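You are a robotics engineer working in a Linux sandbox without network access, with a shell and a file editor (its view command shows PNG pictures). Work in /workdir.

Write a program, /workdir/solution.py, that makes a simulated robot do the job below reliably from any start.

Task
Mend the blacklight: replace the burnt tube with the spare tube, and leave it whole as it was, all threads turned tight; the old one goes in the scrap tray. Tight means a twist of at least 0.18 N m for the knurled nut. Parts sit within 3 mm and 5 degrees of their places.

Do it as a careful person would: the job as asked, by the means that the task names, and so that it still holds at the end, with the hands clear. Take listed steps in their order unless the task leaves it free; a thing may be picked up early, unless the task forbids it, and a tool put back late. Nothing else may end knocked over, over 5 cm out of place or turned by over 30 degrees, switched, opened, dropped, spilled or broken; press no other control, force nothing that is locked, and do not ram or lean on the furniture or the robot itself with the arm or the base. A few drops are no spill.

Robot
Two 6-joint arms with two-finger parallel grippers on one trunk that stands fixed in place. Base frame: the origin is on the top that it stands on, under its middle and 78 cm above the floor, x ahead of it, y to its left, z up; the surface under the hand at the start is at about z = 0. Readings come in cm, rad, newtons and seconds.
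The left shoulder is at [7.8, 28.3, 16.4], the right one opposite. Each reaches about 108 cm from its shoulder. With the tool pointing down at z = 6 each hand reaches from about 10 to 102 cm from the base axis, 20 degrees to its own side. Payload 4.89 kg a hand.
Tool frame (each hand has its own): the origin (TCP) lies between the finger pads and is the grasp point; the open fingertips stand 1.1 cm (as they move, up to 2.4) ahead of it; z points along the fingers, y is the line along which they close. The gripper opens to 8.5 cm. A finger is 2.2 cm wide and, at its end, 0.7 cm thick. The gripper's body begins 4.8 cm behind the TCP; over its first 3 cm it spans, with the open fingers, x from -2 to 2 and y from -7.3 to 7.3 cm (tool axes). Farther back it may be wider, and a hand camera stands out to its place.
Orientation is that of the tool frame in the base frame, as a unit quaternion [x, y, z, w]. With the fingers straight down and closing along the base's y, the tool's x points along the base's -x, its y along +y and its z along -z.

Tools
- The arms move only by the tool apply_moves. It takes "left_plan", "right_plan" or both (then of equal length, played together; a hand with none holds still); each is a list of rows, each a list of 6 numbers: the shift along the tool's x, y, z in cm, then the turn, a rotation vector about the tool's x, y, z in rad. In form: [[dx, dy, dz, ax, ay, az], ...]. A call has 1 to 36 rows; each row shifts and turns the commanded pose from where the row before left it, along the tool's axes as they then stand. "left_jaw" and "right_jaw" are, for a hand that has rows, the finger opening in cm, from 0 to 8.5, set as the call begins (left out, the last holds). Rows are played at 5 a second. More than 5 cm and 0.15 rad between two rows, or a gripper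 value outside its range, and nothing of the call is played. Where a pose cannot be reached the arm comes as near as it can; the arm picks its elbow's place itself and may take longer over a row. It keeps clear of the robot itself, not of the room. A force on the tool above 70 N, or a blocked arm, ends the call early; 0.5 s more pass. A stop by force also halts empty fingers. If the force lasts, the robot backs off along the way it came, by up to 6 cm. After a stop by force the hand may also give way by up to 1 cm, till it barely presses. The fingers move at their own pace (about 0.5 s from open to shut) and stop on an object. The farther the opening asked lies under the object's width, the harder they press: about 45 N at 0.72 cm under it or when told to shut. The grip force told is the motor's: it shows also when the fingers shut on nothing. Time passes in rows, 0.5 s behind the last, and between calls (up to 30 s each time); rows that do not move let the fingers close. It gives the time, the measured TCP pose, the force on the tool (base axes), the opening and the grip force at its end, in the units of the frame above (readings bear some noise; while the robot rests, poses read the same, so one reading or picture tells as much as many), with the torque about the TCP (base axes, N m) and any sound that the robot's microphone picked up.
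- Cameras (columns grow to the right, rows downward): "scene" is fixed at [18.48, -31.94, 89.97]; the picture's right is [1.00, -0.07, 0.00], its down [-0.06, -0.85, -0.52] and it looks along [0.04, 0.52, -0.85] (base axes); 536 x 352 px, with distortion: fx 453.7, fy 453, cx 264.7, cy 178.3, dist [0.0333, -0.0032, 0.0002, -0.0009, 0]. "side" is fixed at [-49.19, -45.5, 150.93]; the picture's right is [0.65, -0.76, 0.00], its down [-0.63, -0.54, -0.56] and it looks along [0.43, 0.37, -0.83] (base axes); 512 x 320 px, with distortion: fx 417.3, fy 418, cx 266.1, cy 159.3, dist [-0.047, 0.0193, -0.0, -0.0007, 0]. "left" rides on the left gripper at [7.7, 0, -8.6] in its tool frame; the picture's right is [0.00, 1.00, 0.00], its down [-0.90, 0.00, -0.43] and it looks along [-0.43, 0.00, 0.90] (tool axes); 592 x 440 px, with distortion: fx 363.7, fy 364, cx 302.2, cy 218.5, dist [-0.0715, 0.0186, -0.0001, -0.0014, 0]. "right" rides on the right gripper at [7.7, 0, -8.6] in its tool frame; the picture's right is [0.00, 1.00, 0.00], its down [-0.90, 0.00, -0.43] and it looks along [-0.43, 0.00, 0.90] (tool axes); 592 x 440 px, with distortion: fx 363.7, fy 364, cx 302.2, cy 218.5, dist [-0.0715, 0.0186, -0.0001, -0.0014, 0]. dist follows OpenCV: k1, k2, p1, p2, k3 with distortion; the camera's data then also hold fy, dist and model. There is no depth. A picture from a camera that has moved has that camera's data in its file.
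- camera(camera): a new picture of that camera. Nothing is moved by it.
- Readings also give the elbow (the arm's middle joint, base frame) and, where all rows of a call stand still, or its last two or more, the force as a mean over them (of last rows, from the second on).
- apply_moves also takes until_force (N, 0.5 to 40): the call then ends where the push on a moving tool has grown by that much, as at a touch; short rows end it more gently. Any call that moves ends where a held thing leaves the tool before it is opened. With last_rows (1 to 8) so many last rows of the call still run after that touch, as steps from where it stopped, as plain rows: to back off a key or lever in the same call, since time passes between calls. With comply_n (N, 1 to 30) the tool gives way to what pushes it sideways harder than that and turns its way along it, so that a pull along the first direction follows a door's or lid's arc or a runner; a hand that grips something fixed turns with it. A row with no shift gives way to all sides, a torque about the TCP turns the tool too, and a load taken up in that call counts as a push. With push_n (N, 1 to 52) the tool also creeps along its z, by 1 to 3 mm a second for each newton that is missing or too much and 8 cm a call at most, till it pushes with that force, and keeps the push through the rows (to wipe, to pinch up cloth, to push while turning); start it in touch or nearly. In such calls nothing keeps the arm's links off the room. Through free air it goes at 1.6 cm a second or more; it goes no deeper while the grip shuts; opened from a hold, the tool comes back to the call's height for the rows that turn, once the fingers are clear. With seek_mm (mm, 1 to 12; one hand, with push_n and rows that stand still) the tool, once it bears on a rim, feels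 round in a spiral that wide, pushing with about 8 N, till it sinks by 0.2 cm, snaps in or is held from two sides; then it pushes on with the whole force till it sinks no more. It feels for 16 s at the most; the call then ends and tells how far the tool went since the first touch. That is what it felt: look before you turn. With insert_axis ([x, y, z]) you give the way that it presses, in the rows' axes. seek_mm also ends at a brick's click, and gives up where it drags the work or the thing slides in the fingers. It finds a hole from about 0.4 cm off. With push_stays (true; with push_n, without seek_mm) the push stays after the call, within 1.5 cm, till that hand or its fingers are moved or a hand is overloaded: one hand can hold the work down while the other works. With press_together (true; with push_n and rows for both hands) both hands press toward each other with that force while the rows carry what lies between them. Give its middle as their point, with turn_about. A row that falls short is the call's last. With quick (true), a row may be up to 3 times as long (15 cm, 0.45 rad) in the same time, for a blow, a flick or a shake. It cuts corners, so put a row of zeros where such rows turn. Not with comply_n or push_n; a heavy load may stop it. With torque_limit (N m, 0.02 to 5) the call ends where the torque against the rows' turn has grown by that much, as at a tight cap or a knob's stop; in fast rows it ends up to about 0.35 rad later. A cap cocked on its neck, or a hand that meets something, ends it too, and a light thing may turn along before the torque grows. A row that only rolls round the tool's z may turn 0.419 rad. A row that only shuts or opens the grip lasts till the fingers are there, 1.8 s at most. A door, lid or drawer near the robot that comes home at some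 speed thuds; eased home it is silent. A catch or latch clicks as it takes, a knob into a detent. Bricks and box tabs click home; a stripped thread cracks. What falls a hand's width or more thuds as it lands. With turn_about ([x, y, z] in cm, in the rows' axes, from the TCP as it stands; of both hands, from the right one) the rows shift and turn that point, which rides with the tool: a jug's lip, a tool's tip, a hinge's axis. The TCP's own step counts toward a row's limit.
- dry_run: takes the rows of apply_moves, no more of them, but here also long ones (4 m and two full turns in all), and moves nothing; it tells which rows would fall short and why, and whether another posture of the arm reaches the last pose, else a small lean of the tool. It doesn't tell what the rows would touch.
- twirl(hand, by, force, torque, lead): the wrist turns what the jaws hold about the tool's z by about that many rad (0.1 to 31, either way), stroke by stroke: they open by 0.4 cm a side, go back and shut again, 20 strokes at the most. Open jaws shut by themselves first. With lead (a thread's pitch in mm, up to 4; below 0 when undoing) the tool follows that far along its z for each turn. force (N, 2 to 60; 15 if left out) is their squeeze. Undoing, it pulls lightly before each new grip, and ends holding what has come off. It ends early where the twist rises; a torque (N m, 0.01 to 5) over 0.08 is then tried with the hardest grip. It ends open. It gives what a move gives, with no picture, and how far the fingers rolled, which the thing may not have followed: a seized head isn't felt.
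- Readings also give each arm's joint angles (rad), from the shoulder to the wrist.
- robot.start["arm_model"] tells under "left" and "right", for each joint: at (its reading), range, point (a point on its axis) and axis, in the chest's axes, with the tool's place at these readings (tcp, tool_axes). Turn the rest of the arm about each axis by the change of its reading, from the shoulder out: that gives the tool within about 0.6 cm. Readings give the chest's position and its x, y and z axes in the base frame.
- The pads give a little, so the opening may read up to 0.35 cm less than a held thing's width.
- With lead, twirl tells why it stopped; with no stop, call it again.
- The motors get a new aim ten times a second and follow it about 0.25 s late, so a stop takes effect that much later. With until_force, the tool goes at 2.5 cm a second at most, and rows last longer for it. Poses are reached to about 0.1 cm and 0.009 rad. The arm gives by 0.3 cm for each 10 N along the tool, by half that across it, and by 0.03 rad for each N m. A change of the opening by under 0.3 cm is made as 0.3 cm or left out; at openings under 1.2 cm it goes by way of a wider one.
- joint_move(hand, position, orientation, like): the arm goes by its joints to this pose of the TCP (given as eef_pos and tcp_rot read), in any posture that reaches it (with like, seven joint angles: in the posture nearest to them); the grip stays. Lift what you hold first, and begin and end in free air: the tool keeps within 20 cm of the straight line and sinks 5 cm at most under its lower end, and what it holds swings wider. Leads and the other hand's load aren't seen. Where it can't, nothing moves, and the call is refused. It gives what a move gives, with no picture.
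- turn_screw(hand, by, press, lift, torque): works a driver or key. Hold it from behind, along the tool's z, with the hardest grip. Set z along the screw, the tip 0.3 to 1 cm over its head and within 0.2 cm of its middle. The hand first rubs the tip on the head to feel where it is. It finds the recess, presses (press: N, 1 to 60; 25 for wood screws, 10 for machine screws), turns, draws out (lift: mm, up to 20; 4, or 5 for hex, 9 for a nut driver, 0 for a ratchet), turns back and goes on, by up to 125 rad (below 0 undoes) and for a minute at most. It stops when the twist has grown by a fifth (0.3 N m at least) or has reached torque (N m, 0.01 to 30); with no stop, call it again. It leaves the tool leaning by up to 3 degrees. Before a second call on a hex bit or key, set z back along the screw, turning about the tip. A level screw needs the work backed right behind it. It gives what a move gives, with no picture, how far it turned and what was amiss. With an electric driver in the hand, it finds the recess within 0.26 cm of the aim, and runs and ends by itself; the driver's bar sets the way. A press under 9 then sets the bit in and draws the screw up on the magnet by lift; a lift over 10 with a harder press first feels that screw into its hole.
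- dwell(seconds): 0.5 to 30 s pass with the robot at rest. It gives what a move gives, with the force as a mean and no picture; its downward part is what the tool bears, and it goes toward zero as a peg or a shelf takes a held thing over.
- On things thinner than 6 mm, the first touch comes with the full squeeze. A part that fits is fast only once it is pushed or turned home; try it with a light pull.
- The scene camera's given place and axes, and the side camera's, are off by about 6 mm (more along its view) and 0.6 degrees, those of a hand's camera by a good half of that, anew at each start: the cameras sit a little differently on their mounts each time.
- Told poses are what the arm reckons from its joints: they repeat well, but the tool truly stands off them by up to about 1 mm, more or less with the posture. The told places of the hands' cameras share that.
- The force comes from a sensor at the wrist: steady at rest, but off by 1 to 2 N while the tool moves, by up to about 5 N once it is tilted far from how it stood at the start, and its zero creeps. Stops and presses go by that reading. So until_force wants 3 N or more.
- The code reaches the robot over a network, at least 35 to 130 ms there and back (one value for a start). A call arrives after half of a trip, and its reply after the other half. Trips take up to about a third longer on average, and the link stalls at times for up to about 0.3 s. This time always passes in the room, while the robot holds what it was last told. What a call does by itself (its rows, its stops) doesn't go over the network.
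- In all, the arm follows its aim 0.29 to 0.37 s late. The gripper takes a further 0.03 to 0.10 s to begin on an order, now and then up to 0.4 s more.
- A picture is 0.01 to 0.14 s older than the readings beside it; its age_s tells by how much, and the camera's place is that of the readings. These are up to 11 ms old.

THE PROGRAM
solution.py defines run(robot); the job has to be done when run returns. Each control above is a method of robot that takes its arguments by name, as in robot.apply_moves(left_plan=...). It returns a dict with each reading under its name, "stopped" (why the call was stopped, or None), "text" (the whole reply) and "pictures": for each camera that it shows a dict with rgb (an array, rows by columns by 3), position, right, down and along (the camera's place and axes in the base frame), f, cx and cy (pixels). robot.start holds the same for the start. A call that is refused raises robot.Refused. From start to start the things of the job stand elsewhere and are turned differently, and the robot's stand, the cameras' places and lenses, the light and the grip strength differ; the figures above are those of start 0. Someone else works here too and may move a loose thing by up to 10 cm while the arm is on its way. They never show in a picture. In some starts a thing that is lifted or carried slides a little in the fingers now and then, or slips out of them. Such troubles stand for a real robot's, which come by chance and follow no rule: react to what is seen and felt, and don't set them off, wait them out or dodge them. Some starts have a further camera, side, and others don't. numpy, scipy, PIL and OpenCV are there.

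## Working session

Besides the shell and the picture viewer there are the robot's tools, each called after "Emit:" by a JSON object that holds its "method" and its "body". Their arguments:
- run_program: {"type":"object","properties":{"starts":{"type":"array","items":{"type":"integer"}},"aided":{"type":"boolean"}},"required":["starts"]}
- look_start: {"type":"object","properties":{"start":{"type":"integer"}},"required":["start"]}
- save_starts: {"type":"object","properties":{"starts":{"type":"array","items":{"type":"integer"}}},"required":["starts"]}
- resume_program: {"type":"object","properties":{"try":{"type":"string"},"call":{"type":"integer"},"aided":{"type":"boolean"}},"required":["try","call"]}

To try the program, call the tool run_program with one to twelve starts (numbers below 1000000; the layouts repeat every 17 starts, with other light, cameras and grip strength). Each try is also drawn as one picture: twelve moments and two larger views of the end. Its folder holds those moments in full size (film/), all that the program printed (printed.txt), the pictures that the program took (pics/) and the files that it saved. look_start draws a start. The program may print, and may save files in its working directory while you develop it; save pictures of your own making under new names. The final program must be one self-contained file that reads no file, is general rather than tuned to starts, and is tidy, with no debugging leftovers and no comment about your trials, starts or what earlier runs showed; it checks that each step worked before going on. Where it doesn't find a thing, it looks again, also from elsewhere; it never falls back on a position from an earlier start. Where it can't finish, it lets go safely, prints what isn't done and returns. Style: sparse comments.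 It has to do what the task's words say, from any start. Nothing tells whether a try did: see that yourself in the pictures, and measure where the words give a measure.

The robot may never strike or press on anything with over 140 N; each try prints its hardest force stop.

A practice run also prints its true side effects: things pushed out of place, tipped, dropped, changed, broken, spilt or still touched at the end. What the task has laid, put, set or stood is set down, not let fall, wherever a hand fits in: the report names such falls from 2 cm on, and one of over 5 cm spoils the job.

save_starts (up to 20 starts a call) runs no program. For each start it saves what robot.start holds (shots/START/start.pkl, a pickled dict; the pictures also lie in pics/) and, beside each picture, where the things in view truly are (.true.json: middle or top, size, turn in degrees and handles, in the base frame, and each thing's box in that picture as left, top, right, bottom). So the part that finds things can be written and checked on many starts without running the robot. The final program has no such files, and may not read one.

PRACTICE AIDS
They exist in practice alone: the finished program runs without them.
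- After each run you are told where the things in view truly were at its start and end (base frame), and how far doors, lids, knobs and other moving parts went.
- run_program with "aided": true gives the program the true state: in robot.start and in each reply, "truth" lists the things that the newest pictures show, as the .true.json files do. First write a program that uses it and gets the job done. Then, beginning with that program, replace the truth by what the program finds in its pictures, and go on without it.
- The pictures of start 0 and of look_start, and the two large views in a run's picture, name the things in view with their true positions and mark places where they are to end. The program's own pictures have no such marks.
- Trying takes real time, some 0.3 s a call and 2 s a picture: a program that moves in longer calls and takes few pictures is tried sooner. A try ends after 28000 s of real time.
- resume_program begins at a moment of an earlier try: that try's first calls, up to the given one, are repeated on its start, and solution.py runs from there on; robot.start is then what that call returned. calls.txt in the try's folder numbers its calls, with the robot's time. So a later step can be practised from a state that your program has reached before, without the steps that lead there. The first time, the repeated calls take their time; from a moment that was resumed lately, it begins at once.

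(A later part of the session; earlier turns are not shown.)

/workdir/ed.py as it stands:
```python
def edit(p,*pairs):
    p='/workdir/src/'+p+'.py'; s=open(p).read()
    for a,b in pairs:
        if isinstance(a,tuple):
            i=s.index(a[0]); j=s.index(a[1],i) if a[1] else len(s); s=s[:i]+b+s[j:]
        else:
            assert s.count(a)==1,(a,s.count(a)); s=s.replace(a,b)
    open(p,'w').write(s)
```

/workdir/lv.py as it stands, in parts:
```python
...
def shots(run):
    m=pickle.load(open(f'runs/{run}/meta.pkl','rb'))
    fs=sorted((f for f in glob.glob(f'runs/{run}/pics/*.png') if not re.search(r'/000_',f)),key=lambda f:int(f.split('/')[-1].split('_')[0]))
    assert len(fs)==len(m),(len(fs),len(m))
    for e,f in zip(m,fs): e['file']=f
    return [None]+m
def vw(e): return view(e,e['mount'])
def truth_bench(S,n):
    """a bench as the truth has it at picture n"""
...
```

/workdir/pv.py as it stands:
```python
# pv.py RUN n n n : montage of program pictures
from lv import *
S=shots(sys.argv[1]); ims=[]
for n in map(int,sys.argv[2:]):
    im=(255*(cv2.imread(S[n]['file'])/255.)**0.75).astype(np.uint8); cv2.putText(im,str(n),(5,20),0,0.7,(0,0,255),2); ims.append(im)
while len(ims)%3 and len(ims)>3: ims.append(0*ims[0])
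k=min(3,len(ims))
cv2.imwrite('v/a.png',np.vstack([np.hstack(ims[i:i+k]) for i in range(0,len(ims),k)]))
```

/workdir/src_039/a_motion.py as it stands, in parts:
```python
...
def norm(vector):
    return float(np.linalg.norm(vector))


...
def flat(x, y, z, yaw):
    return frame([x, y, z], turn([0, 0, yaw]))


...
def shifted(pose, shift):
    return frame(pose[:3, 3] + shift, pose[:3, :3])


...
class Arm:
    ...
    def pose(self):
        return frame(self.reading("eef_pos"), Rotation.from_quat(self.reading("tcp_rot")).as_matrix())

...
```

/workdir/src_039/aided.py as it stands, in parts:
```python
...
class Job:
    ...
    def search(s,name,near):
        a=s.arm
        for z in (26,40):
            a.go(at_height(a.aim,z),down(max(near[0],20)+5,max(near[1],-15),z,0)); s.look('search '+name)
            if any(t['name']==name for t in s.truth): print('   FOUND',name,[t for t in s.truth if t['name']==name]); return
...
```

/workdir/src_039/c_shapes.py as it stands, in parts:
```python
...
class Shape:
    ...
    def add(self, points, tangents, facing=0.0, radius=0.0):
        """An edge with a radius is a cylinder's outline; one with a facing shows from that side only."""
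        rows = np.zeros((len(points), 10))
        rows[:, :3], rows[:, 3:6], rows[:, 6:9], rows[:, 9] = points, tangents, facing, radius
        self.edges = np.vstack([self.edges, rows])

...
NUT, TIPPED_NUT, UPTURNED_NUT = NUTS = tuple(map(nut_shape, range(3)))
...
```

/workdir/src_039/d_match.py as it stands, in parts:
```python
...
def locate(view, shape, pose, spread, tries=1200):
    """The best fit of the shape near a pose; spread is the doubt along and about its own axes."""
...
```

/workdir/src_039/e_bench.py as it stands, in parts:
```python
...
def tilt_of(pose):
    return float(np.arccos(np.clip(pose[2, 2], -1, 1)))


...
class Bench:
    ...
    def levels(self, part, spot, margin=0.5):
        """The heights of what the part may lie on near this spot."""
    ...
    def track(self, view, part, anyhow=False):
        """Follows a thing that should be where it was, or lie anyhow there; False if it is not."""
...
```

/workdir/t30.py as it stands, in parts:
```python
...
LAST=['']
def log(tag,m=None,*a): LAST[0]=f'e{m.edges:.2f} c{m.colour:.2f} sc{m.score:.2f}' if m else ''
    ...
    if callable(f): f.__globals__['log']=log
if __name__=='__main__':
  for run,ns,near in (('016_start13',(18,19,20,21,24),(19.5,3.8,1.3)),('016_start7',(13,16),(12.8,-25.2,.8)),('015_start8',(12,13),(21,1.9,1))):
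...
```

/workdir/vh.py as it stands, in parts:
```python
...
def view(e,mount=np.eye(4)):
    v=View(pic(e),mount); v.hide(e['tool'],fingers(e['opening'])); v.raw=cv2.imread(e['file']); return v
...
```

Emit:
{"method": "run_program", "body": {"starts": [119,120,121,122,123,124,125,126,127,128], "aided": true}}

```text
start 119: the program ran to its end; ended at 1023 s after 593 calls; force stops 0; side effects: none; picture: runs/040_start119/film.png
truly, at the start (base frame, cm): tube guard middle [18.0, 20.0, 5.0], turned -90.0 degrees; filter pane middle [18.0, 20.0, 5.8], turned -90.0 degrees; lamp bezel middle [18.0, 20.0, 6.7], turned -90.0 degrees; spare tube middle [23.5, 55.5, 1.2], turned -169.0 degrees; knurled nut middle [18.0, 29.0, 7.9], turned -90.0 degrees; knurled nut middle [18.0, 11.0, 7.9], turned -90.0 degrees; scrap top [25.0, -9.0, 0.4], turned -90.0 degrees; leaflet middle [43.5, 17.7, 13.3], turned -95.0 degrees; blacklight housing middle [18.0, 20.0, 3.9], turned -90.0 degrees; scrap tray middle [25.0, -9.0, 1.3], turned -90.0 degrees; tube cradle middle [17.1, 56.2, 1.1], turned -128.0 degrees
truly, at the end (base frame, cm): tube guard middle [18.0, 20.0, 5.0], turned -90.0 degrees; filter pane middle [18.0, 20.0, 5.8], turned -90.0 degrees; lamp bezel middle [18.0, 19.9, 6.7], turned -90.0 degrees; spare tube middle [18.0, 20.0, 3.2], turned -90.0 degrees; knurled nut middle [18.0, 29.0, 7.9], turned 46.0 degrees; knurled nut middle [17.9, 11.0, 7.9], turned -94.0 degrees; burnt tube middle [24.9, -8.9, 1.2], turned 90.0 degrees; scrap top [25.0, -9.0, 0.4], turned -90.0 degrees; scrap tray middle [25.0, -9.0, 1.3], turned -90.0 degrees; leaflet middle [43.5, 17.7, 13.3], turned -95.0 degrees; blacklight housing middle [18.0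, 20.0, 3.9], turned -90.0 degrees
The knurled nut slipped out of the fingers.
The knurled nut slipped out of the fingers.
The lamp bezel slipped out of the fingers.
The burnt tube slipped out of the fingers.
The tube guard slipped out of the fingers.
A nut is tightened to 0.37 N m.
A nut is tightened to 0.35 N m.
The blacklight is mended and the burnt tube lies in the scrap tray.

start 120: the program ran to its end; ended at 931 s after 542 calls; force stops 0; side effects: none; picture: runs/040_start120/film.png
truly, at the start (base frame, cm): tube guard middle [13.0, 5.0, 5.0], turned -90.0 degrees; filter pane middle [13.0, 5.0, 5.8], turned -90.0 degrees; lamp bezel middle [13.0, 5.0, 6.7], turned -90.0 degrees; spare tube middle [24.8, 26.2, 1.2], turned -41.0 degrees; knurled nut middle [13.0, 14.0, 7.9], turned -90.0 degrees; knurled nut middle [13.0, -4.0, 7.9], turned -90.0 degrees; scrap top [20.0, -24.0, 0.4], turned -90.0 degrees; leaflet middle [39.1, -4.9, 13.3], turned -96.0 degrees
truly, at the end (base frame, cm): tube guard middle [13.0, 5.0, 5.0], turned -90.0 degrees; filter pane middle [13.0, 5.0, 5.8], turned -90.0 degrees; lamp bezel middle [13.0, 4.9, 6.7], turned -90.0 degrees; spare tube middle [13.0, 5.0, 3.2], turned 90.0 degrees; knurled nut middle [13.0, 14.0, 7.9], turned -160.0 degrees; knurled nut middle [13.0, -4.0, 7.9], turned 171.0 degrees; burnt tube middle [20.2, -23.5, 1.2], turned -90.0 degrees; scrap top [20.0, -24.0, 0.4], turned -90.0 degrees; scrap tray middle [20.0, -24.0, 1.3], turned -90.0 degrees; leaflet middle [39.1, -4.9, 13.3], turned -96.0 degrees; blacklight housing middle [13.0, 5.0, 3.9], turned -90.0 degrees
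The knurled nut slipped out of the fingers.
The knurled nut slipped out of the fingers.
The spare tube slipped out of the fingers.
The tube guard slipped out of the fingers.
The knurled nut slipped out of the fingers.
A nut is tightened to 0.35 N m.
A nut is tightened to 0.38 N m.
The blacklight is mended and the burnt tube lies in the scrap tray.

start 121: the program ran to its end; ended at 787 s after 468 calls; force stops 0; side effects: none; picture: runs/040_start121/film.png
truly, at the start (base frame, cm): tube guard middle [18.0, 5.0, 5.0], turned -90.0 degrees; filter pane middle [18.0, 5.0, 5.8], turned -90.0 degrees; lamp bezel middle [18.0, 5.0, 6.7], turned -90.0 degrees; spare tube middle [16.4, 29.8, 0.8], turned 141.0 degrees; knurled nut middle [18.0, 14.0, 7.9], turned -90.0 degrees; knurled nut middle [18.0, -4.0, 7.9], turned -90.0 degrees; scrap top [25.0, -24.0, 0.4], turned -90.0 degrees; leaflet middle [44.1, 11.7, 13.3], turned -90.0 degrees; scrap tray middle [25.0, -24.0, 1.3], turned -90.0 degrees; blacklight housing middle [18.0, 5.0, 3.9], turned -90.0 degrees
truly, at the end (base frame, cm): tube guard middle [18.0, 4.8, 5.0], turned -90.0 degrees; filter pane middle [18.0, 4.9, 5.8], turned -90.0 degrees; lamp bezel middle [18.0, 4.9, 6.7], turned -90.0 degrees; spare tube middle [18.0, 4.8, 3.2], turned 90.0 degrees; knurled nut middle [18.0, 13.8, 7.9], turned -53.0 degrees; knurled nut middle [18.0, -4.2, 7.9], turned -2.0 degrees; burnt tube middle [25.0, -24.4, 1.2], turned -90.0 degrees; scrap top [24.9, -24.4, 0.4], turned -90.0 degrees; scrap tray middle [24.9, -24.4, 1.3], turned -90.0 degrees; blacklight housing middle [18.0, 4.8, 3.9], turned -90.0 degrees; leaflet middle [44.1, 11.7, 13.3], turned -90.0 degrees
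The knurled nut slipped out of the fingers.
The knurled nut slipped out of the fingers.
The spare tube slipped out of the fingers.
The tube guard slipped out of the fingers.
The knurled nut slipped out of the fingers.
A nut is tightened to 0.33 N m.
A nut is tightened to 0.39 N m.
The blacklight is mended and the burnt tube lies in the scrap tray.

start 122: the program ran to its end; ended at 884 s after 533 calls; force stops 0; side effects: none; picture: runs/040_start122/film.png
truly, at the start (base frame, cm): tube guard middle [18.0, 0.0, 5.0], turned -90.0 degrees; filter pane middle [18.0, 0.0, 5.8], turned -90.0 degrees; lamp bezel middle [18.0, 0.0, 6.7], turned -90.0 degrees; spare tube middle [23.6, 30.1, 1.1], turned -176.0 degrees; knurled nut middle [18.0, 9.0, 7.9], turned -90.0 degrees; knurled nut middle [18.0, -9.0, 7.9], turned -90.0 degrees; scrap top [25.0, -29.0, 0.4], turned -90.0 degrees; leaflet middle [44.3, 1.6, 13.3], turned -82.0 degrees; blacklight housing middle [18.0, 0.0, 3.9], turned -90.0 degrees
truly, at the end (base frame, cm): tube guard middle [17.9, 0.0, 5.0], turned -90.0 degrees; filter pane middle [18.0, 0.0, 5.8], turned -90.0 degrees; lamp bezel middle [17.9, 0.0, 6.7], turned -90.0 degrees; spare tube middle [18.0, 0.0, 3.2], turned -90.0 degrees; knurled nut middle [18.0, 9.0, 7.9], turned 147.0 degrees; knurled nut middle [17.9, -9.0, 7.9], turned -16.0 degrees; burnt tube middle [25.0, -28.8, 1.2], turned -89.0 degrees; scrap top [25.0, -29.0, 0.4], turned -90.0 degrees; scrap tray middle [25.0, -29.0, 1.3], turned -90.0 degrees; blacklight housing middle [18.0, 0.0, 3.9], turned -90.0 degrees; leaflet middle [44.4, 1.6, 13.3], turned -82.0 degrees
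The knurled nut slipped out of the fingers.
The burnt tube slipped out of the fingers.
The spare tube slipped out of the fingers.
The spare tube slipped out of the fingers.
The knurled nut slipped out of the fingers.
The knurled nut slipped out of the fingers.
A nut is tightened to 0.36 N m.
A nut is tightened to 0.34 N m.
The blacklight is mended and the burnt tube lies in the scrap tray.

start 123: the program ran to its end; ended at 706 s after 428 calls; force stops 0; side effects: none; picture: runs/040_start123/film.png
truly, at the start (base frame, cm): tube guard middle [18.0, 0.0, 5.0], turned -90.0 degrees; filter pane middle [18.0, 0.0, 5.8], turned -90.0 degrees; lamp bezel middle [18.0, 0.0, 6.7], turned -90.0 degrees; spare tube middle [13.2, 21.4, 0.8], turned -125.0 degrees; knurled nut middle [18.0, 9.0, 7.9], turned -90.0 degrees; knurled nut middle [18.0, -9.0, 7.9], turned -90.0 degrees; scrap top [25.0, -29.0, 0.4], turned -90.0 degrees; leaflet middle [42.1, 9.7, 13.3], turned -94.0 degrees; scrap tray middle [25.0, -29.0, 1.3], turned -90.0 degrees
truly, at the end (base frame, cm): tube guard middle [18.1, 0.0, 5.0], turned -90.0 degrees; filter pane middle [18.2, 0.0, 5.8], turned -90.0 degrees; lamp bezel middle [18.2, 0.0, 6.7], turned -90.0 degrees; spare tube middle [18.1, 0.0, 3.2], turned -90.0 degrees; knurled nut middle [18.1, 9.0, 7.9], turned 91.0 degrees; knurled nut middle [18.1, -9.0, 7.9], turned -47.0 degrees; burnt tube middle [24.9, -28.4, 1.2], turned -90.0 degrees; scrap top [25.0, -29.0, 0.4], turned -90.0 degrees; scrap tray middle [25.0, -29.0, 1.3], turned -90.0 degrees; blacklight housing middle [18.1, 0.0, 3.9], turned -90.0 degrees
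The lamp bezel slipped out of the fingers.
The tube guard slipped out of the fingers.
The knurled nut slipped out of the fingers.
A nut is tightened to 0.31 N m.
A nut is tightened to 0.33 N m.
The blacklight is mended and the burnt tube lies in the scrap tray.

start 124: the program ran to its end; ended at 1025 s after 681 calls; force stops 0; side effects: none; picture: runs/040_start124/film.png
truly, at the start (base frame, cm): tube guard middle [13.0, 5.0, 5.0], turned -90.0 degrees; filter pane middle [13.0, 5.0, 5.8], turned -90.0 degrees; lamp bezel middle [13.0, 5.0, 6.7], turned -90.0 degrees; spare tube middle [8.1, 26.4, 0.8], turned 12.0 degrees; knurled nut middle [13.0, 14.0, 7.9], turned -90.0 degrees; knurled nut middle [13.0, -4.0, 7.9], turned -90.0 degrees; scrap top [20.0, -24.0, 0.4], turned -90.0 degrees; leaflet middle [36.8, 10.3, 13.3], turned -93.0 degrees
truly, at the end (base frame, cm): tube guard middle [13.0, 5.0, 5.0], turned -90.0 degrees; filter pane middle [12.9, 5.0, 5.8], turned -90.0 degrees; lamp bezel middle [12.9, 5.0, 6.7], turned -90.0 degrees; spare tube middle [12.9, 5.0, 3.2], turned 90.0 degrees; knurled nut middle [12.9, 14.0, 7.9], turned -58.0 degrees; knurled nut middle [12.9, -4.0, 7.9], turned 119.0 degrees; burnt tube middle [20.0, -24.0, 1.2], turned -90.0 degrees; scrap top [20.0, -24.0, 0.4], turned -90.0 degrees; scrap tray middle [20.0, -24.0, 1.3], turned -90.0 degrees; blacklight housing middle [12.9, 5.0, 3.9], turned -90.0 degrees; leaflet middle [36.8, 10.3, 13.3], turned -93.0 degrees
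The knurled nut slipped out of the fingers.
The knurled nut slipped out of the fingers.
The lamp bezel slipped out of the fingers.
The tube guard slipped out of the fingers.
The filter pane slipped out of the fingers.
The lamp bezel slipped out of the fingers.
The lamp bezel slipped out of the fingers.
The knurled nut slipped out of the fingers.
A nut is tightened to 0.35 N m.
A nut is tightened to 0.37 N m.
The blacklight is mended and the burnt tube lies in the scrap tray.

start 125: the program ran to its end; ended at 2006 s after 1030 calls; force stops 0; side effects: sw nut1 on the floor; picture: runs/040_start125/film.png
truly, at the start (base frame, cm): tube guard middle [13.0, 15.0, 5.0], turned -90.0 degrees; filter pane middle [13.0, 15.0, 5.8], turned -90.0 degrees; lamp bezel middle [13.0, 15.0, 6.7], turned -90.0 degrees; spare tube middle [25.7, 51.0, 0.8], turned -88.0 degrees; knurled nut middle [13.0, 24.0, 7.9], turned -90.0 degrees; knurled nut middle [13.0, 6.0, 7.9], turned -90.0 degrees; scrap top [20.0, -14.0, 0.4], turned -90.0 degrees; tube cradle middle [21.0, 43.0, 1.1], turned -90.0 degrees; leaflet middle [38.9, 10.2, 13.3], turned -84.0 degrees
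truly, at the end (base frame, cm): tube guard middle [13.1, 14.9, 5.0], turned -90.0 degrees; filter pane middle [13.1, 14.9, 5.8], turned -90.0 degrees; lamp bezel middle [13.1, 14.9, 6.7], turned -90.0 degrees; spare tube middle [13.1, 14.9, 3.2], turned -90.0 degrees; knurled nut middle [13.1, 23.9, 7.9], turned -19.0 degrees; knurled nut middle [60.2, -24.7, -76.7], turned 22.0 degrees; burnt tube middle [20.0, -14.0, 1.2], turned -90.0 degrees; scrap top [20.0, -14.0, 0.4], turned -90.0 degrees; tube cradle middle [21.0, 43.0, 1.1], turned -90.0 degrees; leaflet middle [38.9, 10.2, 13.3], turned -84.0 degrees
The knurled nut slipped out of the fingers.
The spare tube slipped out of the fingers.
A nut is tightened to 0.39 N m.
The knurled nut slipped out of the fingers.
Stopped, because the knurled nut was not found. Not done: screw a nut on tight; check the result.

start 126: the program ran to its end; ended at 861 s after 508 calls; force stops 0; side effects: none; picture: runs/040_start126/film.png
truly, at the start (base frame, cm): tube guard middle [13.0, 0.0, 5.0], turned -90.0 degrees; filter pane middle [13.0, 0.0, 5.8], turned -90.0 degrees; lamp bezel middle [13.0, 0.0, 6.7], turned -90.0 degrees; spare tube middle [17.6, 16.7, 0.8], turned -170.0 degrees; knurled nut middle [13.0, 9.0, 7.9], turned -90.0 degrees; knurled nut middle [13.0, -9.0, 7.9], turned -90.0 degrees; scrap top [20.0, -29.0, 0.4], turned -90.0 degrees; leaflet middle [38.6, -1.2, 13.3], turned -84.0 degrees
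truly, at the end (base frame, cm): tube guard middle [12.9, 0.0, 5.0], turned -90.0 degrees; filter pane middle [12.9, -0.1, 5.8], turned -90.0 degrees; lamp bezel middle [12.9, -0.1, 6.7], turned -90.0 degrees; spare tube middle [12.9, -0.1, 3.2], turned -90.0 degrees; knurled nut middle [13.0, 8.9, 7.9], turned -20.0 degrees; knurled nut middle [12.9, -9.1, 7.9], turned 68.0 degrees; burnt tube middle [20.0, -28.8, 1.2], turned -90.0 degrees; scrap top [20.0, -29.0, 0.4], turned -90.0 degrees; leaflet middle [38.6, -1.2, 13.3], turned -84.0 degrees; blacklight housing middle [12.9, -0.1, 3.9], turned -90.0 degrees
The knurled nut slipped out of the fingers.
The burnt tube slipped out of the fingers.
The filter pane slipped out of the fingers.
A nut is tightened to 0.33 N m.
The knurled nut slipped out of the fingers.
A nut is tightened to 0.33 N m.
The blacklight is mended and the burnt tube lies in the scrap tray.

start 127: the program ran to its end; ended at 1241 s after 1464 calls; force stops 0; side effects: none; picture: runs/040_start127/film.png
truly, at the start (base frame, cm): tube guard middle [18.0, 15.0, 5.0], turned -90.0 degrees; filter pane middle [18.0, 15.0, 5.8], turned -90.0 degrees; lamp bezel middle [18.0, 15.0, 6.7], turned -90.0 degrees; spare tube middle [18.5, 43.0, 0.8], turned 81.0 degrees; knurled nut middle [18.0, 24.0, 7.9], turned -90.0 degrees; knurled nut middle [18.0, 6.0, 7.9], turned -90.0 degrees; scrap top [25.0, -14.0, 0.4], turned -90.0 degrees; leaflet middle [43.6, 15.2, 13.3], turned -93.0 degrees; blacklight housing middle [18.0, 15.0, 3.9], turned -90.0 degrees; scrap tray middle [25.0, -14.0, 1.3], turned -90.0 degrees; tube cradle middle [26.0, 43.0, 1.1], turned -90.0 degrees
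truly, at the end (base frame, cm): tube guard middle [18.1, 15.0, 5.0], turned -90.0 degrees; filter pane middle [18.0, 14.9, 5.9], turned -90.0 degrees; lamp bezel middle [18.1, 14.9, 6.7], turned -90.0 degrees; spare tube middle [18.1, 15.0, 3.2], turned 90.0 degrees; knurled nut middle [24.9, 35.9, 1.2], turned -173.0 degrees; knurled nut middle [16.7, -0.8, 0.8], turned -43.0 degrees; scrap top [25.0, -14.0, 0.4], turned -90.0 degrees; tube cradle middle [26.2, 43.2, 1.1], turned -92.0 degrees; blacklight housing middle [18.1, 15.0, 3.9], turned -90.0 degrees; leaflet middle [43.6, 15.2, 13.3], turned -93.0 degrees
The knurled nut slipped out of the fingers.
The burnt tube slipped out of the fingers.
The spare tube slipped out of the fingers.
The knurled nut slipped out of the fingers.
Stopped, because the knurled nut could not be gripped. Not done: screw a nut on tight; screw a nut on tight; check the result.

start 128: the program ran to its end; ended at 784 s after 631 calls; force stops 0; side effects: none; picture: runs/040_start128/film.png
truly, at the start (base frame, cm): tube guard middle [13.0, 5.0, 5.0], turned -90.0 degrees; filter pane middle [13.0, 5.0, 5.8], turned -90.0 degrees; lamp bezel middle [13.0, 5.0, 6.7], turned -90.0 degrees; spare tube middle [9.3, 29.6, 0.8], turned -13.0 degrees; knurled nut middle [13.0, 14.0, 7.9], turned -90.0 degrees; knurled nut middle [13.0, -4.0, 7.9], turned -90.0 degrees; scrap top [20.0, -24.0, 0.4], turned -90.0 degrees; leaflet middle [37.4, 7.4, 13.3], turned -93.0 degrees; tube cradle middle [21.0, 33.0, 1.1], turned -90.0 degrees
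truly, at the end (base frame, cm): tube guard middle [12.9, 4.9, 5.0], turned -90.0 degrees; filter pane middle [12.9, 4.9, 5.8], turned -90.0 degrees; lamp bezel middle [12.9, 4.9, 6.7], turned -90.0 degrees; spare tube middle [12.9, 4.9, 3.2], turned 90.0 degrees; knurled nut middle [12.9, 13.9, 7.9], turned 158.0 degrees; knurled nut middle [12.9, -4.1, 7.9], turned -31.0 degrees; burnt tube middle [19.9, -23.9, 1.2], turned -90.0 degrees; scrap top [20.0, -24.0, 0.4], turned -90.0 degrees; scrap tray middle [20.0, -24.0, 1.3], turned -90.0 degrees; blacklight housing middle [12.9, 4.9, 3.9], turned -90.0 degrees; leaflet middle [37.4, 7.4, 13.3], turned -93.0 degrees
The knurled nut slipped out of the fingers.
The burnt tube slipped out of the fingers.
The spare tube slipped out of the fingers.
The knurled nut slipped out of the fingers.
A nut is tightened to 0.34 N m.
A nut is tightened to 0.35 N m.
The blacklight is mended and the burnt tube lies in the scrap tray.
```

```bash
cd /workdir; for s in 125 127; do echo == $s; grep -v "  mv \|  dry \|refresh\|leaflet\|twist\|lamp black" runs/040_start$s/log.txt | cut -c1-170 | awk '/STEP screw/{f=1} f' | head -48; done
```

```text
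== 125
 799.0 STEP screw a nut on tight
 799.0 grasp knurled nut right 0.000 3.700 [ 0.   -0.    1.87]
 802.2 track knurled nut/U #90 ok e0.87 c0.97 s1.00 at [21.13 29.65  0.8 ] y-90.0 t0.0 ERR [0.03 0.05 0.  ] -0.0 tt0
 810.6 hold knurled nut/U #91 ok e0.71 c0.97 s0.65 at [21.08 29.67  4.75] y-90.0 t0.1 ERR [-0.02  0.07 -0.05] -0.0 tt0 rel [-0.02  0.02  1.91]
 814.1 hold knurled nut/U #92 ok e0.61 c0.97 s0.66 at [13.08 23.88  9.68] y58.3 t0.1 ERR [-0.02  0.08  0.08] -0.0 tt0 rel [-0.06  0.03  1.73]
 816.9 hold knurled nut/U #93 ok e0.66 c0.97 s0.63 at [13.05 23.92  9.09] y58.3 t0.1 ERR [-0.05  0.02 -0.01] -0.0 tt0 rel [-0.07  0.01  1.83]
 891.9 seated? knurled nut/U #94 ok e0.82 c0.97 s1.00 at [13.07 23.85  7.96] y-90.1 t0.0 ERR [-0.03 -0.05  0.06] -0.0 tt0 rel [ 0.03 -0.05  0.06]
 891.9 STEP screw a nut on tight
 891.9 grasp knurled nut right 0.000 3.700 [ 0.   -0.    1.87]
 895.5 track knurled nut/U #95 ok e0.84 c0.97 s1.00 at [21.05  1.5   0.8 ] y-90.0 t0.0 ERR [0.05 0.   0.  ] -0.0 tt0
 904.0 hold knurled nut/U #96 ok e0.70 c0.97 s0.63 at [20.99  1.5   4.74] y-90.0 t0.1 ERR [-0.01  0.   -0.06] -0.0 tt0 rel [0.01 0.05 1.95]
 904.0 FUZZ DROP knurled nut [16.66  3.91  9.5 ] 5.051 9.138
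 909.8 SLIP
 912.2 search failed knurled nut
 945.6 search failed knurled nut
 976.9 search failed knurled nut
1010.4 search failed knurled nut
1041.6 search failed knurled nut
1075.0 search failed knurled nut
1107.1 search failed knurled nut
1137.0 search failed knurled nut
1169.9 search failed knurled nut
1202.3 search failed knurled nut
1234.1 search failed knurled nut
1267.6 search failed knurled nut
1296.7 search failed knurled nut
1328.6 search failed knurled nut
1375.1 search failed knurled nut
1404.1 search failed knurled nut
1429.1 search failed knurled nut
1473.7 search failed knurled nut
1507.1 search failed knurled nut
1540.4 search failed knurled nut
1573.9 search failed knurled nut
1606.7 search failed knurled nut
1640.2 search failed knurled nut
1673.6 search failed knurled nut
1705.6 search failed knurled nut
1739.1 search failed knurled nut
1764.7 search failed knurled nut
1792.4 search failed knurled nut
1820.5 search failed knurled nut
1844.2 search failed knurled nut
1877.4 search failed knurled nut
1926.6 search failed knurled nut
1954.7 search failed knurled nut
1976.5 search failed knurled nut
1976.5 TROUBLE the knurled nut was not found
== 127
 825.9 STEP screw a nut on tight
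 825.9 grasp knurled nut right 0.000 3.700 [ 0.   -0.    1.87]
 828.8 track knurled nut/U #90 ok e0.81 c0.97 s1.00 at [26.23 29.08  0.8 ] y-90.0 t0.0 ERR [ 0.03 -0.12  0.  ] 0.0 tt0
 837.2 hold knurled nut/U #91 ok e0.72 c0.97 s0.65 at [26.21 29.08  4.72] y-90.0 t0.1 ERR [ 0.01 -0.12 -0.08] 0.0 tt0 rel [-0.03  0.    1.96]
 837.2 FUZZ DROP knurled nut [20.57 25.43  9.5 ] 6.669 9.573
 842.7 SLIP
 845.1 search knurled nut/I #92 ok e0.57 c0.97 s1.00 at [25.1  35.3   1.75] y0.0 t0.0 ERR [ 0.2  -0.6   0.55] -0.0 tt162
 845.1 grasp knurled nut right 0.063 3.700 [-0.   -0.    2.51]
 879.9 track knurled nut/I #93 ok e0.55 c0.97 s1.00 at [24.97 35.08  1.67] y0.0 t0.0 ERR [ 0.07 -0.82  0.47] -0.0 tt162
 886.1 MISSED knurled nut
 887.4 track knurled nut/I #94 ok e0.51 c0.97 s1.00 at [25.   35.06  1.7 ] y0.0 t0.0 ERR [ 0.1  -0.84  0.5 ] -0.0 tt162
 887.4 grasp knurled nut right 0.126 3.700 [-0.   -0.    2.51]
 890.9 track knurled nut/I #95 BAD e0.37 c0.97 s1.00 at [25.39 35.79  0.8 ] y0.0 t0.0 ERR [ 0.49 -0.11 -0.4 ] -0.0 tt162
 897.4 search knurled nut/I #96 ok e0.61 c0.97 s1.00 at [24.91 35.7   0.8 ] y0.0 t0.0 ERR [ 0.01 -0.2  -0.4 ] -0.0 tt162
 897.4 grasp knurled nut right 0.063 3.700 [-0.   -0.    2.51]
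 907.4 track knurled nut/I #97 ok e0.49 c0.97 s1.00 at [25.   35.44  1.45] y0.0 t0.0 ERR [ 0.1  -0.46  0.25] -0.0 tt162
 913.6 MISSED knurled nut
 914.9 track knurled nut/I #98 ok e0.52 c0.97 s1.00 at [24.97 35.19  1.58] y0.0 t0.0 ERR [ 0.07 -0.71  0.38] -0.0 tt162
 914.9 grasp knurled nut right 0.491 3.700 [-0.   -0.    2.19]
 917.9 track knurled nut/I #99 ok e0.50 c0.97 s1.00 at [24.96 35.4   1.72] y0.0 t0.0 ERR [ 0.06 -0.5   0.52] -0.0 tt162
 924.1 MISSED knurled nut
 925.4 track knurled nut/I #100 ok e0.51 c0.97 s1.00 at [24.98 35.36  1.76] y0.0 t0.0 ERR [ 0.08 -0.54  0.56] -0.0 tt162
 925.4 grasp knurled nut right 0.094 3.700 [-0.   -0.    2.51]
 928.9 track knurled nut/I #101 BAD e0.35 c0.95 s1.00 at [24.4  35.46  1.66] y0.0 t0.0 ERR [-0.5  -0.44  0.46] -0.0 tt162
 935.0 search knurled nut/I #102 ok e0.63 c0.97 s1.00 at [24.88 35.68  0.8 ] y0.0 t0.0 ERR [-0.02 -0.22 -0.4 ] -0.0 tt162
 935.0 grasp knurled nut right 0.094 3.700 [-0.   -0.    2.51]
 946.6 track knurled nut/I #103 BAD e0.36 c0.97 s1.00 at [25.28 35.89  0.8 ] y0.0 t0.0 ERR [ 0.38 -0.01 -0.4 ] -0.0 tt162
 952.9 search knurled nut/I #104 ok e0.63 c0.97 s1.00 at [24.92 35.7   0.8 ] y0.0 t0.0 ERR [ 0.02 -0.2  -0.4 ] -0.0 tt162
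 952.9 grasp knurled nut right 0.491 3.700 [-0.   -0.    2.19]
 963.1 track knurled nut/I #105 BAD e0.36 c0.97 s1.00 at [24.94 35.76  0.8 ] y0.0 t0.0 ERR [ 0.04 -0.14 -0.4 ] -0.0 tt162
 967.3 search knurled nut/U #106 ok e0.74 c0.97 s1.00 at [24.97 35.67  0.8 ] y0.0 t0.0 ERR [ 0.07 -0.23 -0.4 ] -0.0 tt162
 967.3 grasp knurled nut right 0.000 3.700 [ 0.   -0.    1.87]
 975.9 track knurled nut/I #107 ok e0.50 c0.97 s1.00 at [24.97 35.56  0.8 ] y0.0 t0.0 ERR [ 0.07 -0.34 -0.4 ] -0.0 tt162
 975.9 grasp knurled nut right 0.540 3.700 [-0.   -0.    2.19]
 980.5 track knurled nut/I #108 BAD e0.36 c0.97 s1.00 at [24.89 35.77  0.8 ] y0.0 t0.0 ERR [-0.01 -0.13 -0.4 ] -0.0 tt162
 984.4 search failed knurled nut
 992.4 search knurled nut/U #110 ok e0.76 c0.97 s1.00 at [25.09 35.66  0.8 ] y0.0 t0.0 ERR [ 0.19 -0.24 -0.4 ] -0.0 tt162
 992.4 grasp knurled nut right 0.000 3.700 [ 0.   -0.    1.87]
1000.5 track knurled nut/I #111 ok e0.49 c0.97 s1.00 at [24.98 35.59  0.8 ] y0.0 t0.0 ERR [ 0.08 -0.31 -0.4 ] -0.0 tt162
1000.5 grasp knurled nut right 0.574 3.700 [-0.   -0.    2.19]
1006.0 track knurled nut/I #112 BAD e0.34 c0.97 s1.00 at [25.15 35.77  0.8 ] y0.0 t0.0 ERR [ 0.25 -0.13 -0.4 ] -0.0 tt162
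1011.7 search failed knurled nut
1019.9 search failed knurled nut
1028.5 search failed knurled nut
1036.8 search failed knurled nut
1063.1 search failed knurled nut
1069.5 search failed knurled nut
1076.1 search failed knurled nut
```

```bash
cd /workdir; python3 pv.py 040_start127 92 93 95 96 97 107; awk '$1>875 && $1<916' runs/040_start127/log.txt | grep "  mv " | cut -c1-200; grep -v "  mv \|  dry \|refresh\|leaflet\|twist\|lamp black" runs/040_start127/log.txt | cut -c1-170 | tail -12
```

```text
 879.9    mv r [25.06 29.93  9.63] y-90 e[-0.04 -0.    0.03] F[0.7 0.2 0.2] T[-0.03  0.11  0.09] o3.68 g0.1  
 881.5    mv r [24.94 31.98  6.19] y-90 e[-0.03  0.01 -0.03] F[-0.2  0.1  0.2] T[-0.01 -0.01  0.02] o3.68 g0.1  
 883.8    mv r [24.98 33.62  3.78] y-90 e[ 0.   -0.04  0.03] F[ 0.1  0.  -0.6] T[0.06 0.04 0.06] o3.68 g0.1  
 885.0    mv r [24.98 33.62  3.78] y-90 e[ 0.   -0.03  0.03] F[ 0.08  0.02 -0.39] T[0.03 0.03 0.05] o2.27 g0.0  
 886.1    mv r [24.98 33.62  3.78] y-90 e[-0.   -0.03  0.03] F[ 0.1   0.01 -0.39] T[0.   0.03 0.06] o3.68 g0.1  
 887.4    mv r [25.12 29.91  9.63] y-90 e[ 0.01 -0.02  0.03] F[-0.2  0.4 -0.6] T[0.01 0.01 0.01] o3.68 g0.1  
 890.9    mv r [19.85 33.37  9.59] y-162 e[-0.04 -0.03  0.03] F[1.1 0.9 0.2] T[-0.19  0.13  0.  ] o3.68 g0.1  
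 897.4    mv r [26.02 35.1  26.03] y-0 e[0.01 0.02 0.03] F[-0.39  0.39  0.25] T[-0.1  -0.09  0.  ] o8.51 g0.1  
 907.4    mv r [24.87 30.3   8.72] y-90 e[-0.04 -0.02  0.06] F[0.2 0.3 0.2] T[-0.04  0.05  0.07] o3.71 g0.1  
 909.0    mv r [25.01 32.34  6.05] y-90 e[0.01 0.01 0.04] F[0.5 0.3 0.1] T[-0.02  0.07  0.08] o3.71 g0.1  
 911.3    mv r [25.04 34.07  3.5 ] y-90 e[ 0.03  0.04 -0.02] F[ 0.5  0.7 -0.2] T[-0.05  0.09  0.09] o3.71 g0.1  
 912.5    mv r [25.04 34.07  3.49] y-90 e[ 0.03  0.04 -0.03] F[ 0.45  0.28 -0.11] T[-0.06  0.09  0.09] o2.32 g0.0  
 913.6    mv r [25.04 34.07  3.49] y-90 e[ 0.02  0.03 -0.03] F[ 0.44  0.29 -0.13] T[-0.04  0.09  0.09] o3.71 g0.0  
 914.9    mv r [24.94 30.38  8.66] y-90 e[0.02 0.05 0.01] F[0.6 1.4 0.3] T[-0.17  0.12  0.07] o3.71 g0.1  
1126.4 search failed knurled nut
1134.0 search failed knurled nut
1142.7 search failed knurled nut
1150.8 search failed knurled nut
1160.1 search failed knurled nut
1187.1 search failed knurled nut
1194.4 search failed knurled nut
1203.9 search failed knurled nut
1226.3 search knurled nut/I #131 ok e0.60 c0.97 s1.00 at [24.88 35.7   0.8 ] y0.0 t0.0 ERR [-0.02 -0.2  -0.4 ] -0.0 tt162
1226.3 grasp knurled nut right 0.606 3.700 [-0.   -0.    2.19]
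1238.0 track knurled nut/I #132 BAD e0.35 c0.97 s1.00 at [25.12 35.71  0.8 ] y0.0 t0.0 ERR [ 0.22 -0.19 -0.4 ] -0.0 tt162
1238.0 TROUBLE the knurled nut could not be gripped
```

View /workdir/v/a.png

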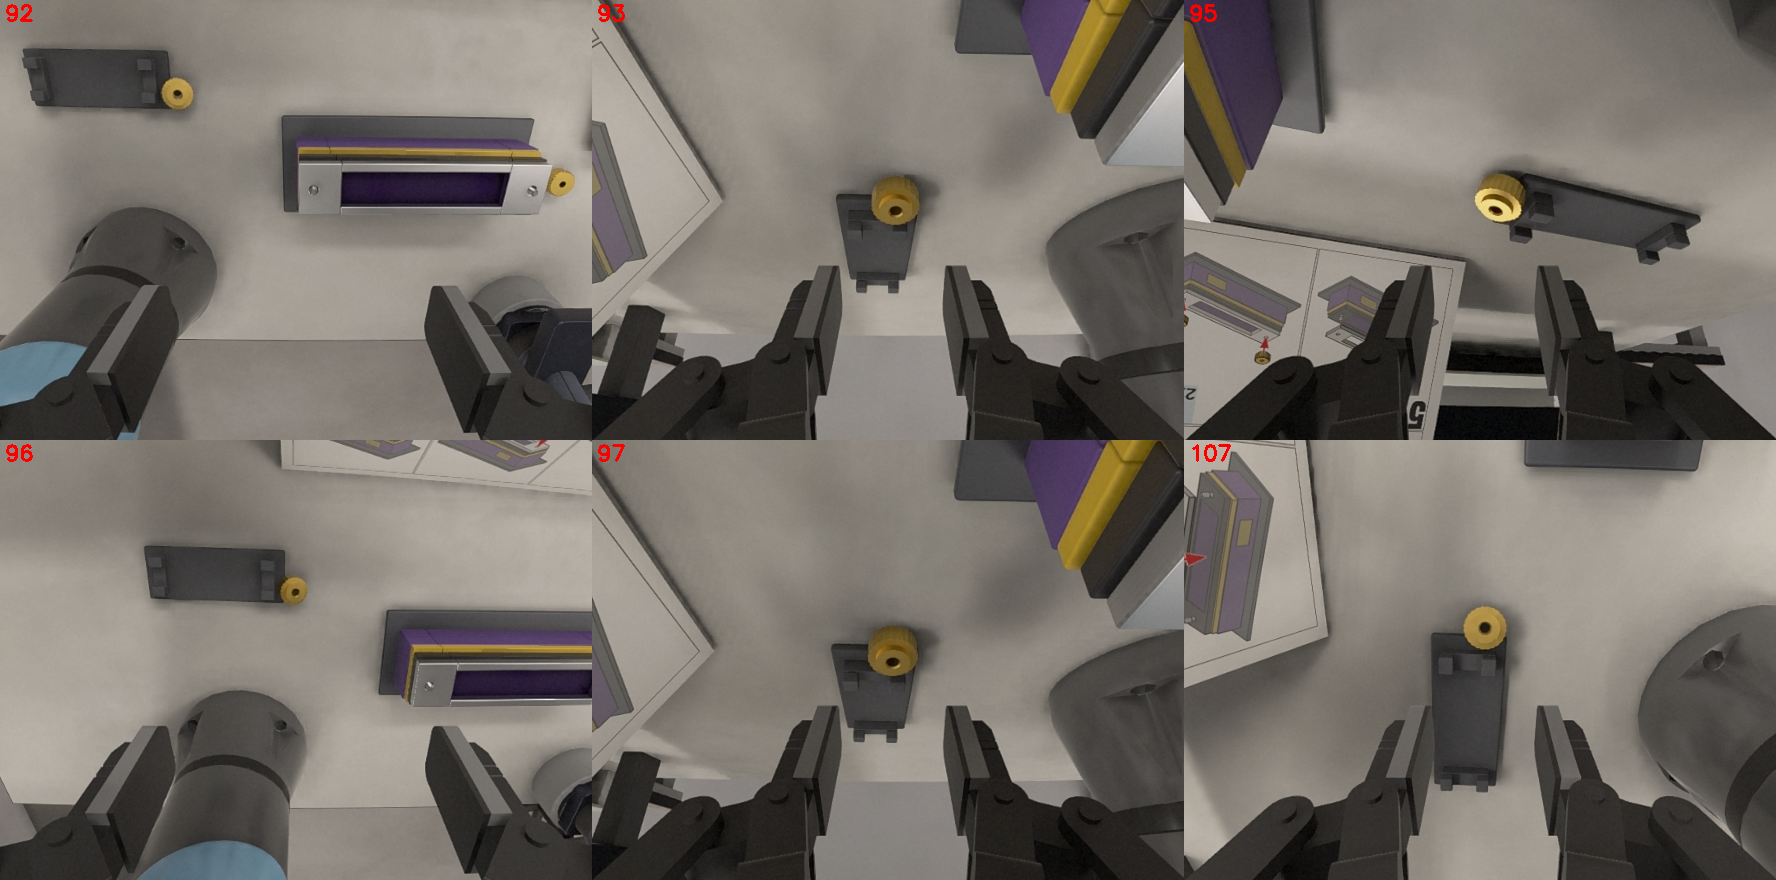

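```bash
cd /workdir; cat > /tmp/e.py <<'E'
from ed import edit
edit('e_bench',('''        if fits[1:] and free.pose[2, 3] < shape.height / 2:
            del fits[0]
''','''        if fits[1:] and free.pose[2, 3] < shape.height / 2:
            del fits[0]
        if shape in (NUT, UPTURNED_NUT) and 0.3 < free.edges < 0.8:  # it may lean on something
            match = locate(view, shape, free.pose, [0.3, 0.3, 0.4, 0.22, 0.22, 0])
            fits.append(match._replace(score=match.score - 0.05))
'''))
E
PYTHONPATH=. python3 /tmp/e.py; cat > t63.py <<'E'
from t30 import *
import sys
from multiprocessing import Pool
def tru(e,near):
    return min((t for t in e['truth'] if t['name']=='knurled nut'),key=lambda t:norm(np.subtract(t['centre'],near)))
def case(a):
    run,n,near,kind=a
    S=shots(run); b=truth_bench(S,n); v=vw(S[n]); t=tru(S[n],near)
    nut=min(b.nuts,key=lambda p:norm(p.pose[:3,3]-t['centre'])); b.mounted.discard(nut)
    nut.pose=flat(*np.add(t['centre'],[.2,-.2,0]),0); nut.shape=NUT
    t0=time.time()
    if kind=='s': nut.lost=True; nut.pose=shifted(nut.pose,[-2,-3,8]); ok=b.search(v,nut)
    else: ok=b.track(v,nut,True)
    return f"{run} {n} {kind} {ok} {'UTI'[NUTS.index(nut.shape)]} err{np.round(nut.pose[:3,3]-t['centre'],2)} tilt{np.degrees(tilt_of(nut.pose)):.0f} z{nut.pose[:2,2].round(2)} tt{t['tilt']} {LAST[0]} {time.time()-t0:.1f}s"
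if __name__=='__main__':
    jobs=[('040_start127',n,(24.9,35.9,1.2),k) for n,k in ((92,'s'),(93,'t'),(95,'t'),(96,'s'),(97,'t'),(101,'t'),(103,'t'),(106,'s'),(107,'t'),(110,'s'))]
    for s in (119,120,121,122,123,124,126,128):
        for l in open(f'runs/040_start{s}/log.txt'):
            m=re.search(r'(track|search) knurled nut/(.) #(\d+) ok .* at \[([^\]]*)\].*tt(\d+)',l)
            if m and m[2]!='T': jobs.append((f'040_start{s}',int(m[3]),list(map(float,m[4].split())),m[1][0]))
    with Pool(6) as p: out=p.map(case,jobs)
    print('\n'.join(out[:10])); print(len(out)-10,'others')
    for o in out[10:]:
        tilt=int(re.search(r'tilt(\d+)',o)[1]); tt=int(re.search(r'tt(\d+)',o)[1]); k=o.split()[4]
        if tilt or 'False' in o or (k=='U')!=(tt<45) or min(tt,180-tt)>3: print(o)
E
nproc; OMP_NUM_THREADS=1 python3 t63.py
```

```text
2
040_start127 92 s True I err[ 0.12 -0.35 -0.4 ] tilt0 z[0. 0.] tt162 e0.56 c0.97 sc0.61 16.6s
040_start127 93 t True I err[ 0.07 -0.68  0.32] tilt17 z[-0.04 -0.28] tt162 e0.66 c0.97 sc0.59 4.1s
040_start127 95 t True I err[ 0.04 -0.1   0.02] tilt15 z[-0.09 -0.25] tt162 e0.58 c0.97 sc0.51 4.4s
040_start127 96 s True I err[ 0.01 -0.2  -0.4 ] tilt0 z[0. 0.] tt162 e0.61 c0.97 sc0.65 15.3s
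040_start127 97 t True I err[ 0.1  -0.56  0.25] tilt16 z[-0.01 -0.27] tt162 e0.72 c0.97 sc0.65 4.4s
040_start127 101 t True I err[-0.05 -0.17  0.01] tilt23 z[-0.15 -0.36] tt162 e0.62 c0.97 sc0.55 4.6s
040_start127 103 t True I err[-0.08 -0.19  0.08] tilt16 z[-0.03 -0.28] tt162 e0.58 c0.97 sc0.51 4.4s
040_start127 106 s True I err[ 0.04 -0.22 -0.4 ] tilt0 z[0. 0.] tt162 e0.65 c0.97 sc0.69 14.6s
040_start127 107 t True U err[ 0.09 -0.57  0.71] tilt9 z[-0.02 -0.15] tt162 e0.78 c0.97 sc0.71 4.3s
040_start127 110 s True I err[ 0.29 -0.23 -0.4 ] tilt0 z[0. 0.] tt162 e0.60 c0.97 sc0.65 15.6s
83 others
040_start120 30 t True I err[ 0.1  -0.06  0.67] tilt3 z[0.06 0.02] tt180 e0.58 c0.97 sc0.51 4.7s
040_start122 25 t True U err[-0.03  0.02  0.62] tilt3 z[-0.05 -0.01] tt0 e0.66 c0.97 sc0.59 4.7s
040_start124 36 t True U err[-0.18 -0.04  0.4 ] tilt0 z[0. 0.] tt180 e0.75 c0.97 sc0.74 4.5s
040_start126 19 s True I err[0.07 0.06 0.86] tilt4 z[-0.03  0.05] tt0 e0.53 c0.97 sc0.47 81.1s
040_start126 109 s True U err[-0.66 -0.27 -1.8 ] tilt0 z[0. 0.] tt10 e0.63 c0.97 sc0.51 50.4s
040_start126 110 t True U err[ 0.05 -0.31  0.6 ] tilt10 z[ 0.03 -0.17] tt10 e0.79 c0.97 sc0.72 3.9s
040_start128 83 s True U err[ 0.09 -0.04  0.22] tilt10 z[0.17 0.02] tt23 e0.80 c0.97 sc0.74 59.6s
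040_start128 84 t True U err[-0.03 -0.04 -0.2 ] tilt16 z[0.21 0.18] tt23 e0.66 c0.97 sc0.60 1.5s
040_start128 85 t True U err[ 0.2   0.05 -0.3 ] tilt0 z[0. 0.] tt23 e0.54 c0.97 sc0.58 4.6s
040_start128 86 t True U err[ 0.21  0.07 -0.3 ] tilt0 z[0. 0.] tt23 e0.55 c0.97 sc0.60 4.6s
```

```bash
cd /workdir; cat > /tmp/e.py <<'E'
from ed import edit
edit('e_bench',('''        if shape in (NUT, UPTURNED_NUT) and 0.3 < free.edges < 0.8:  # it may lean on something
            match = locate(view, shape, free.pose, [0.3, 0.3, 0.4, 0.22, 0.22, 0])
            fits.append(match._replace(score=match.score - 0.05))
        return max(fits, key=lambda match: match.score)
''','''        if shape not in (NUT, UPTURNED_NUT):
            return max(fits, key=lambda match: match.score)
        if 0.3 < free.edges < 0.8:  # it may lean on something
            match = locate(view, shape, free.pose, [0.3, 0.3, 0.4, 0.22, 0.22, 0])
            fits.append(match._replace(score=match.score - 0.05))
        return grounded(view, max(fits, key=lambda match: match.score), tops)
'''),
('''def likely(match):''','''def grounded(view, match, tops):
    """A nut's distance is hard to see: slides it along the line of sight till it rests on one of these levels."""
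    sight, tilt = match.pose[:3, 3] - view.camera[:3, 3], tilt_of(match.pose)
    lowest = match.pose[2, 3] - (NUT.height * np.cos(tilt) + NUT.width * np.sin(tilt)) / 2
    rise = min(np.subtract(tops, lowest), key=abs, default=0)
    return match._replace(pose=shifted(match.pose, sight * rise / sight[2])) if abs(rise) < 1 else match


def likely(match):'''))
E
PYTHONPATH=. python3 /tmp/e.py; sed -i 's/Pool(6)/Pool(2)/; s/if tilt or .False. in o/if max(map(abs,map(float,re.search(r"err\\[([^\\]]*)",o)[1].split())))>.3 or tilt or "False" in o/' t63.py; OMP_NUM_THREADS=1 python3 t63.py
```

```text
040_start127 92 s True I err[ 0.12 -0.35 -0.4 ] tilt0 z[0. 0.] tt162 e0.56 c0.97 sc0.61 6.0s
040_start127 93 t True I err[ 0.08 -0.08 -0.06] tilt17 z[-0.04 -0.28] tt162 e0.66 c0.97 sc0.59 1.7s
040_start127 95 t True I err[ 0.2  -0.04 -0.09] tilt15 z[-0.09 -0.25] tt162 e0.58 c0.97 sc0.51 1.6s
040_start127 96 s True I err[ 0.01 -0.2  -0.4 ] tilt0 z[0. 0.] tt162 e0.61 c0.97 sc0.65 5.6s
040_start127 97 t True I err[ 0.1  -0.02 -0.08] tilt16 z[-0.01 -0.27] tt162 e0.72 c0.97 sc0.65 1.6s
040_start127 101 t True I err[ 0.12 -0.06 -0.06] tilt17 z[-0.03 -0.29] tt162 e0.60 c0.97 sc0.53 1.7s
040_start127 103 t True I err[ 0.13 -0.03 -0.08] tilt16 z[-0.04 -0.27] tt162 e0.58 c0.97 sc0.51 1.6s
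040_start127 106 s True I err[ 0.04 -0.22 -0.4 ] tilt0 z[0. 0.] tt162 e0.65 c0.97 sc0.69 5.7s
040_start127 107 t True U err[ 0.05 -0.24 -0.22] tilt8 z[ 0.03 -0.14] tt162 e0.78 c0.97 sc0.71 1.7s
040_start127 110 s True I err[ 0.28 -0.23 -0.4 ] tilt0 z[0. 0.] tt162 e0.59 c0.97 sc0.63 5.6s
83 others
040_start120 30 t True I err[ 0.1  -0.04  0.07] tilt3 z[0.05 0.02] tt180 e0.58 c0.97 sc0.51 1.6s
040_start122 25 t True U err[-0.13  0.01  0.07] tilt3 z[0.05 0.02] tt0 e0.66 c0.97 sc0.60 1.7s
040_start124 36 t True U err[-0.11 -0.04  0.  ] tilt0 z[0. 0.] tt180 e0.75 c0.97 sc0.74 1.5s
040_start126 19 s True I err[-0.14 -0.    0.08] tilt4 z[-0.03  0.05] tt0 e0.53 c0.97 sc0.47 32.1s
040_start126 109 s True U err[-0.66 -0.27 -1.8 ] tilt0 z[0. 0.] tt10 e0.63 c0.97 sc0.51 15.2s
040_start126 110 t True U err[-0.02 -0.1   0.11] tilt10 z[ 0.03 -0.17] tt10 e0.79 c0.97 sc0.72 1.3s
040_start128 83 s True U err[ 0.01 -0.03 -0.12] tilt8 z[0.14 0.03] tt23 e0.81 c0.97 sc0.75 32.7s
040_start128 84 t True U err[-0.08 -0.17  0.13] tilt22 z[0.32 0.2 ] tt23 e0.71 c0.97 sc0.65 1.3s
040_start128 85 t True U err[ 0.2   0.05 -0.3 ] tilt0 z[0. 0.] tt23 e0.54 c0.97 sc0.58 1.4s
040_start128 86 t True U err[ 0.21  0.07 -0.3 ] tilt0 z[0. 0.] tt23 e0.55 c0.97 sc0.60 1.4s
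```

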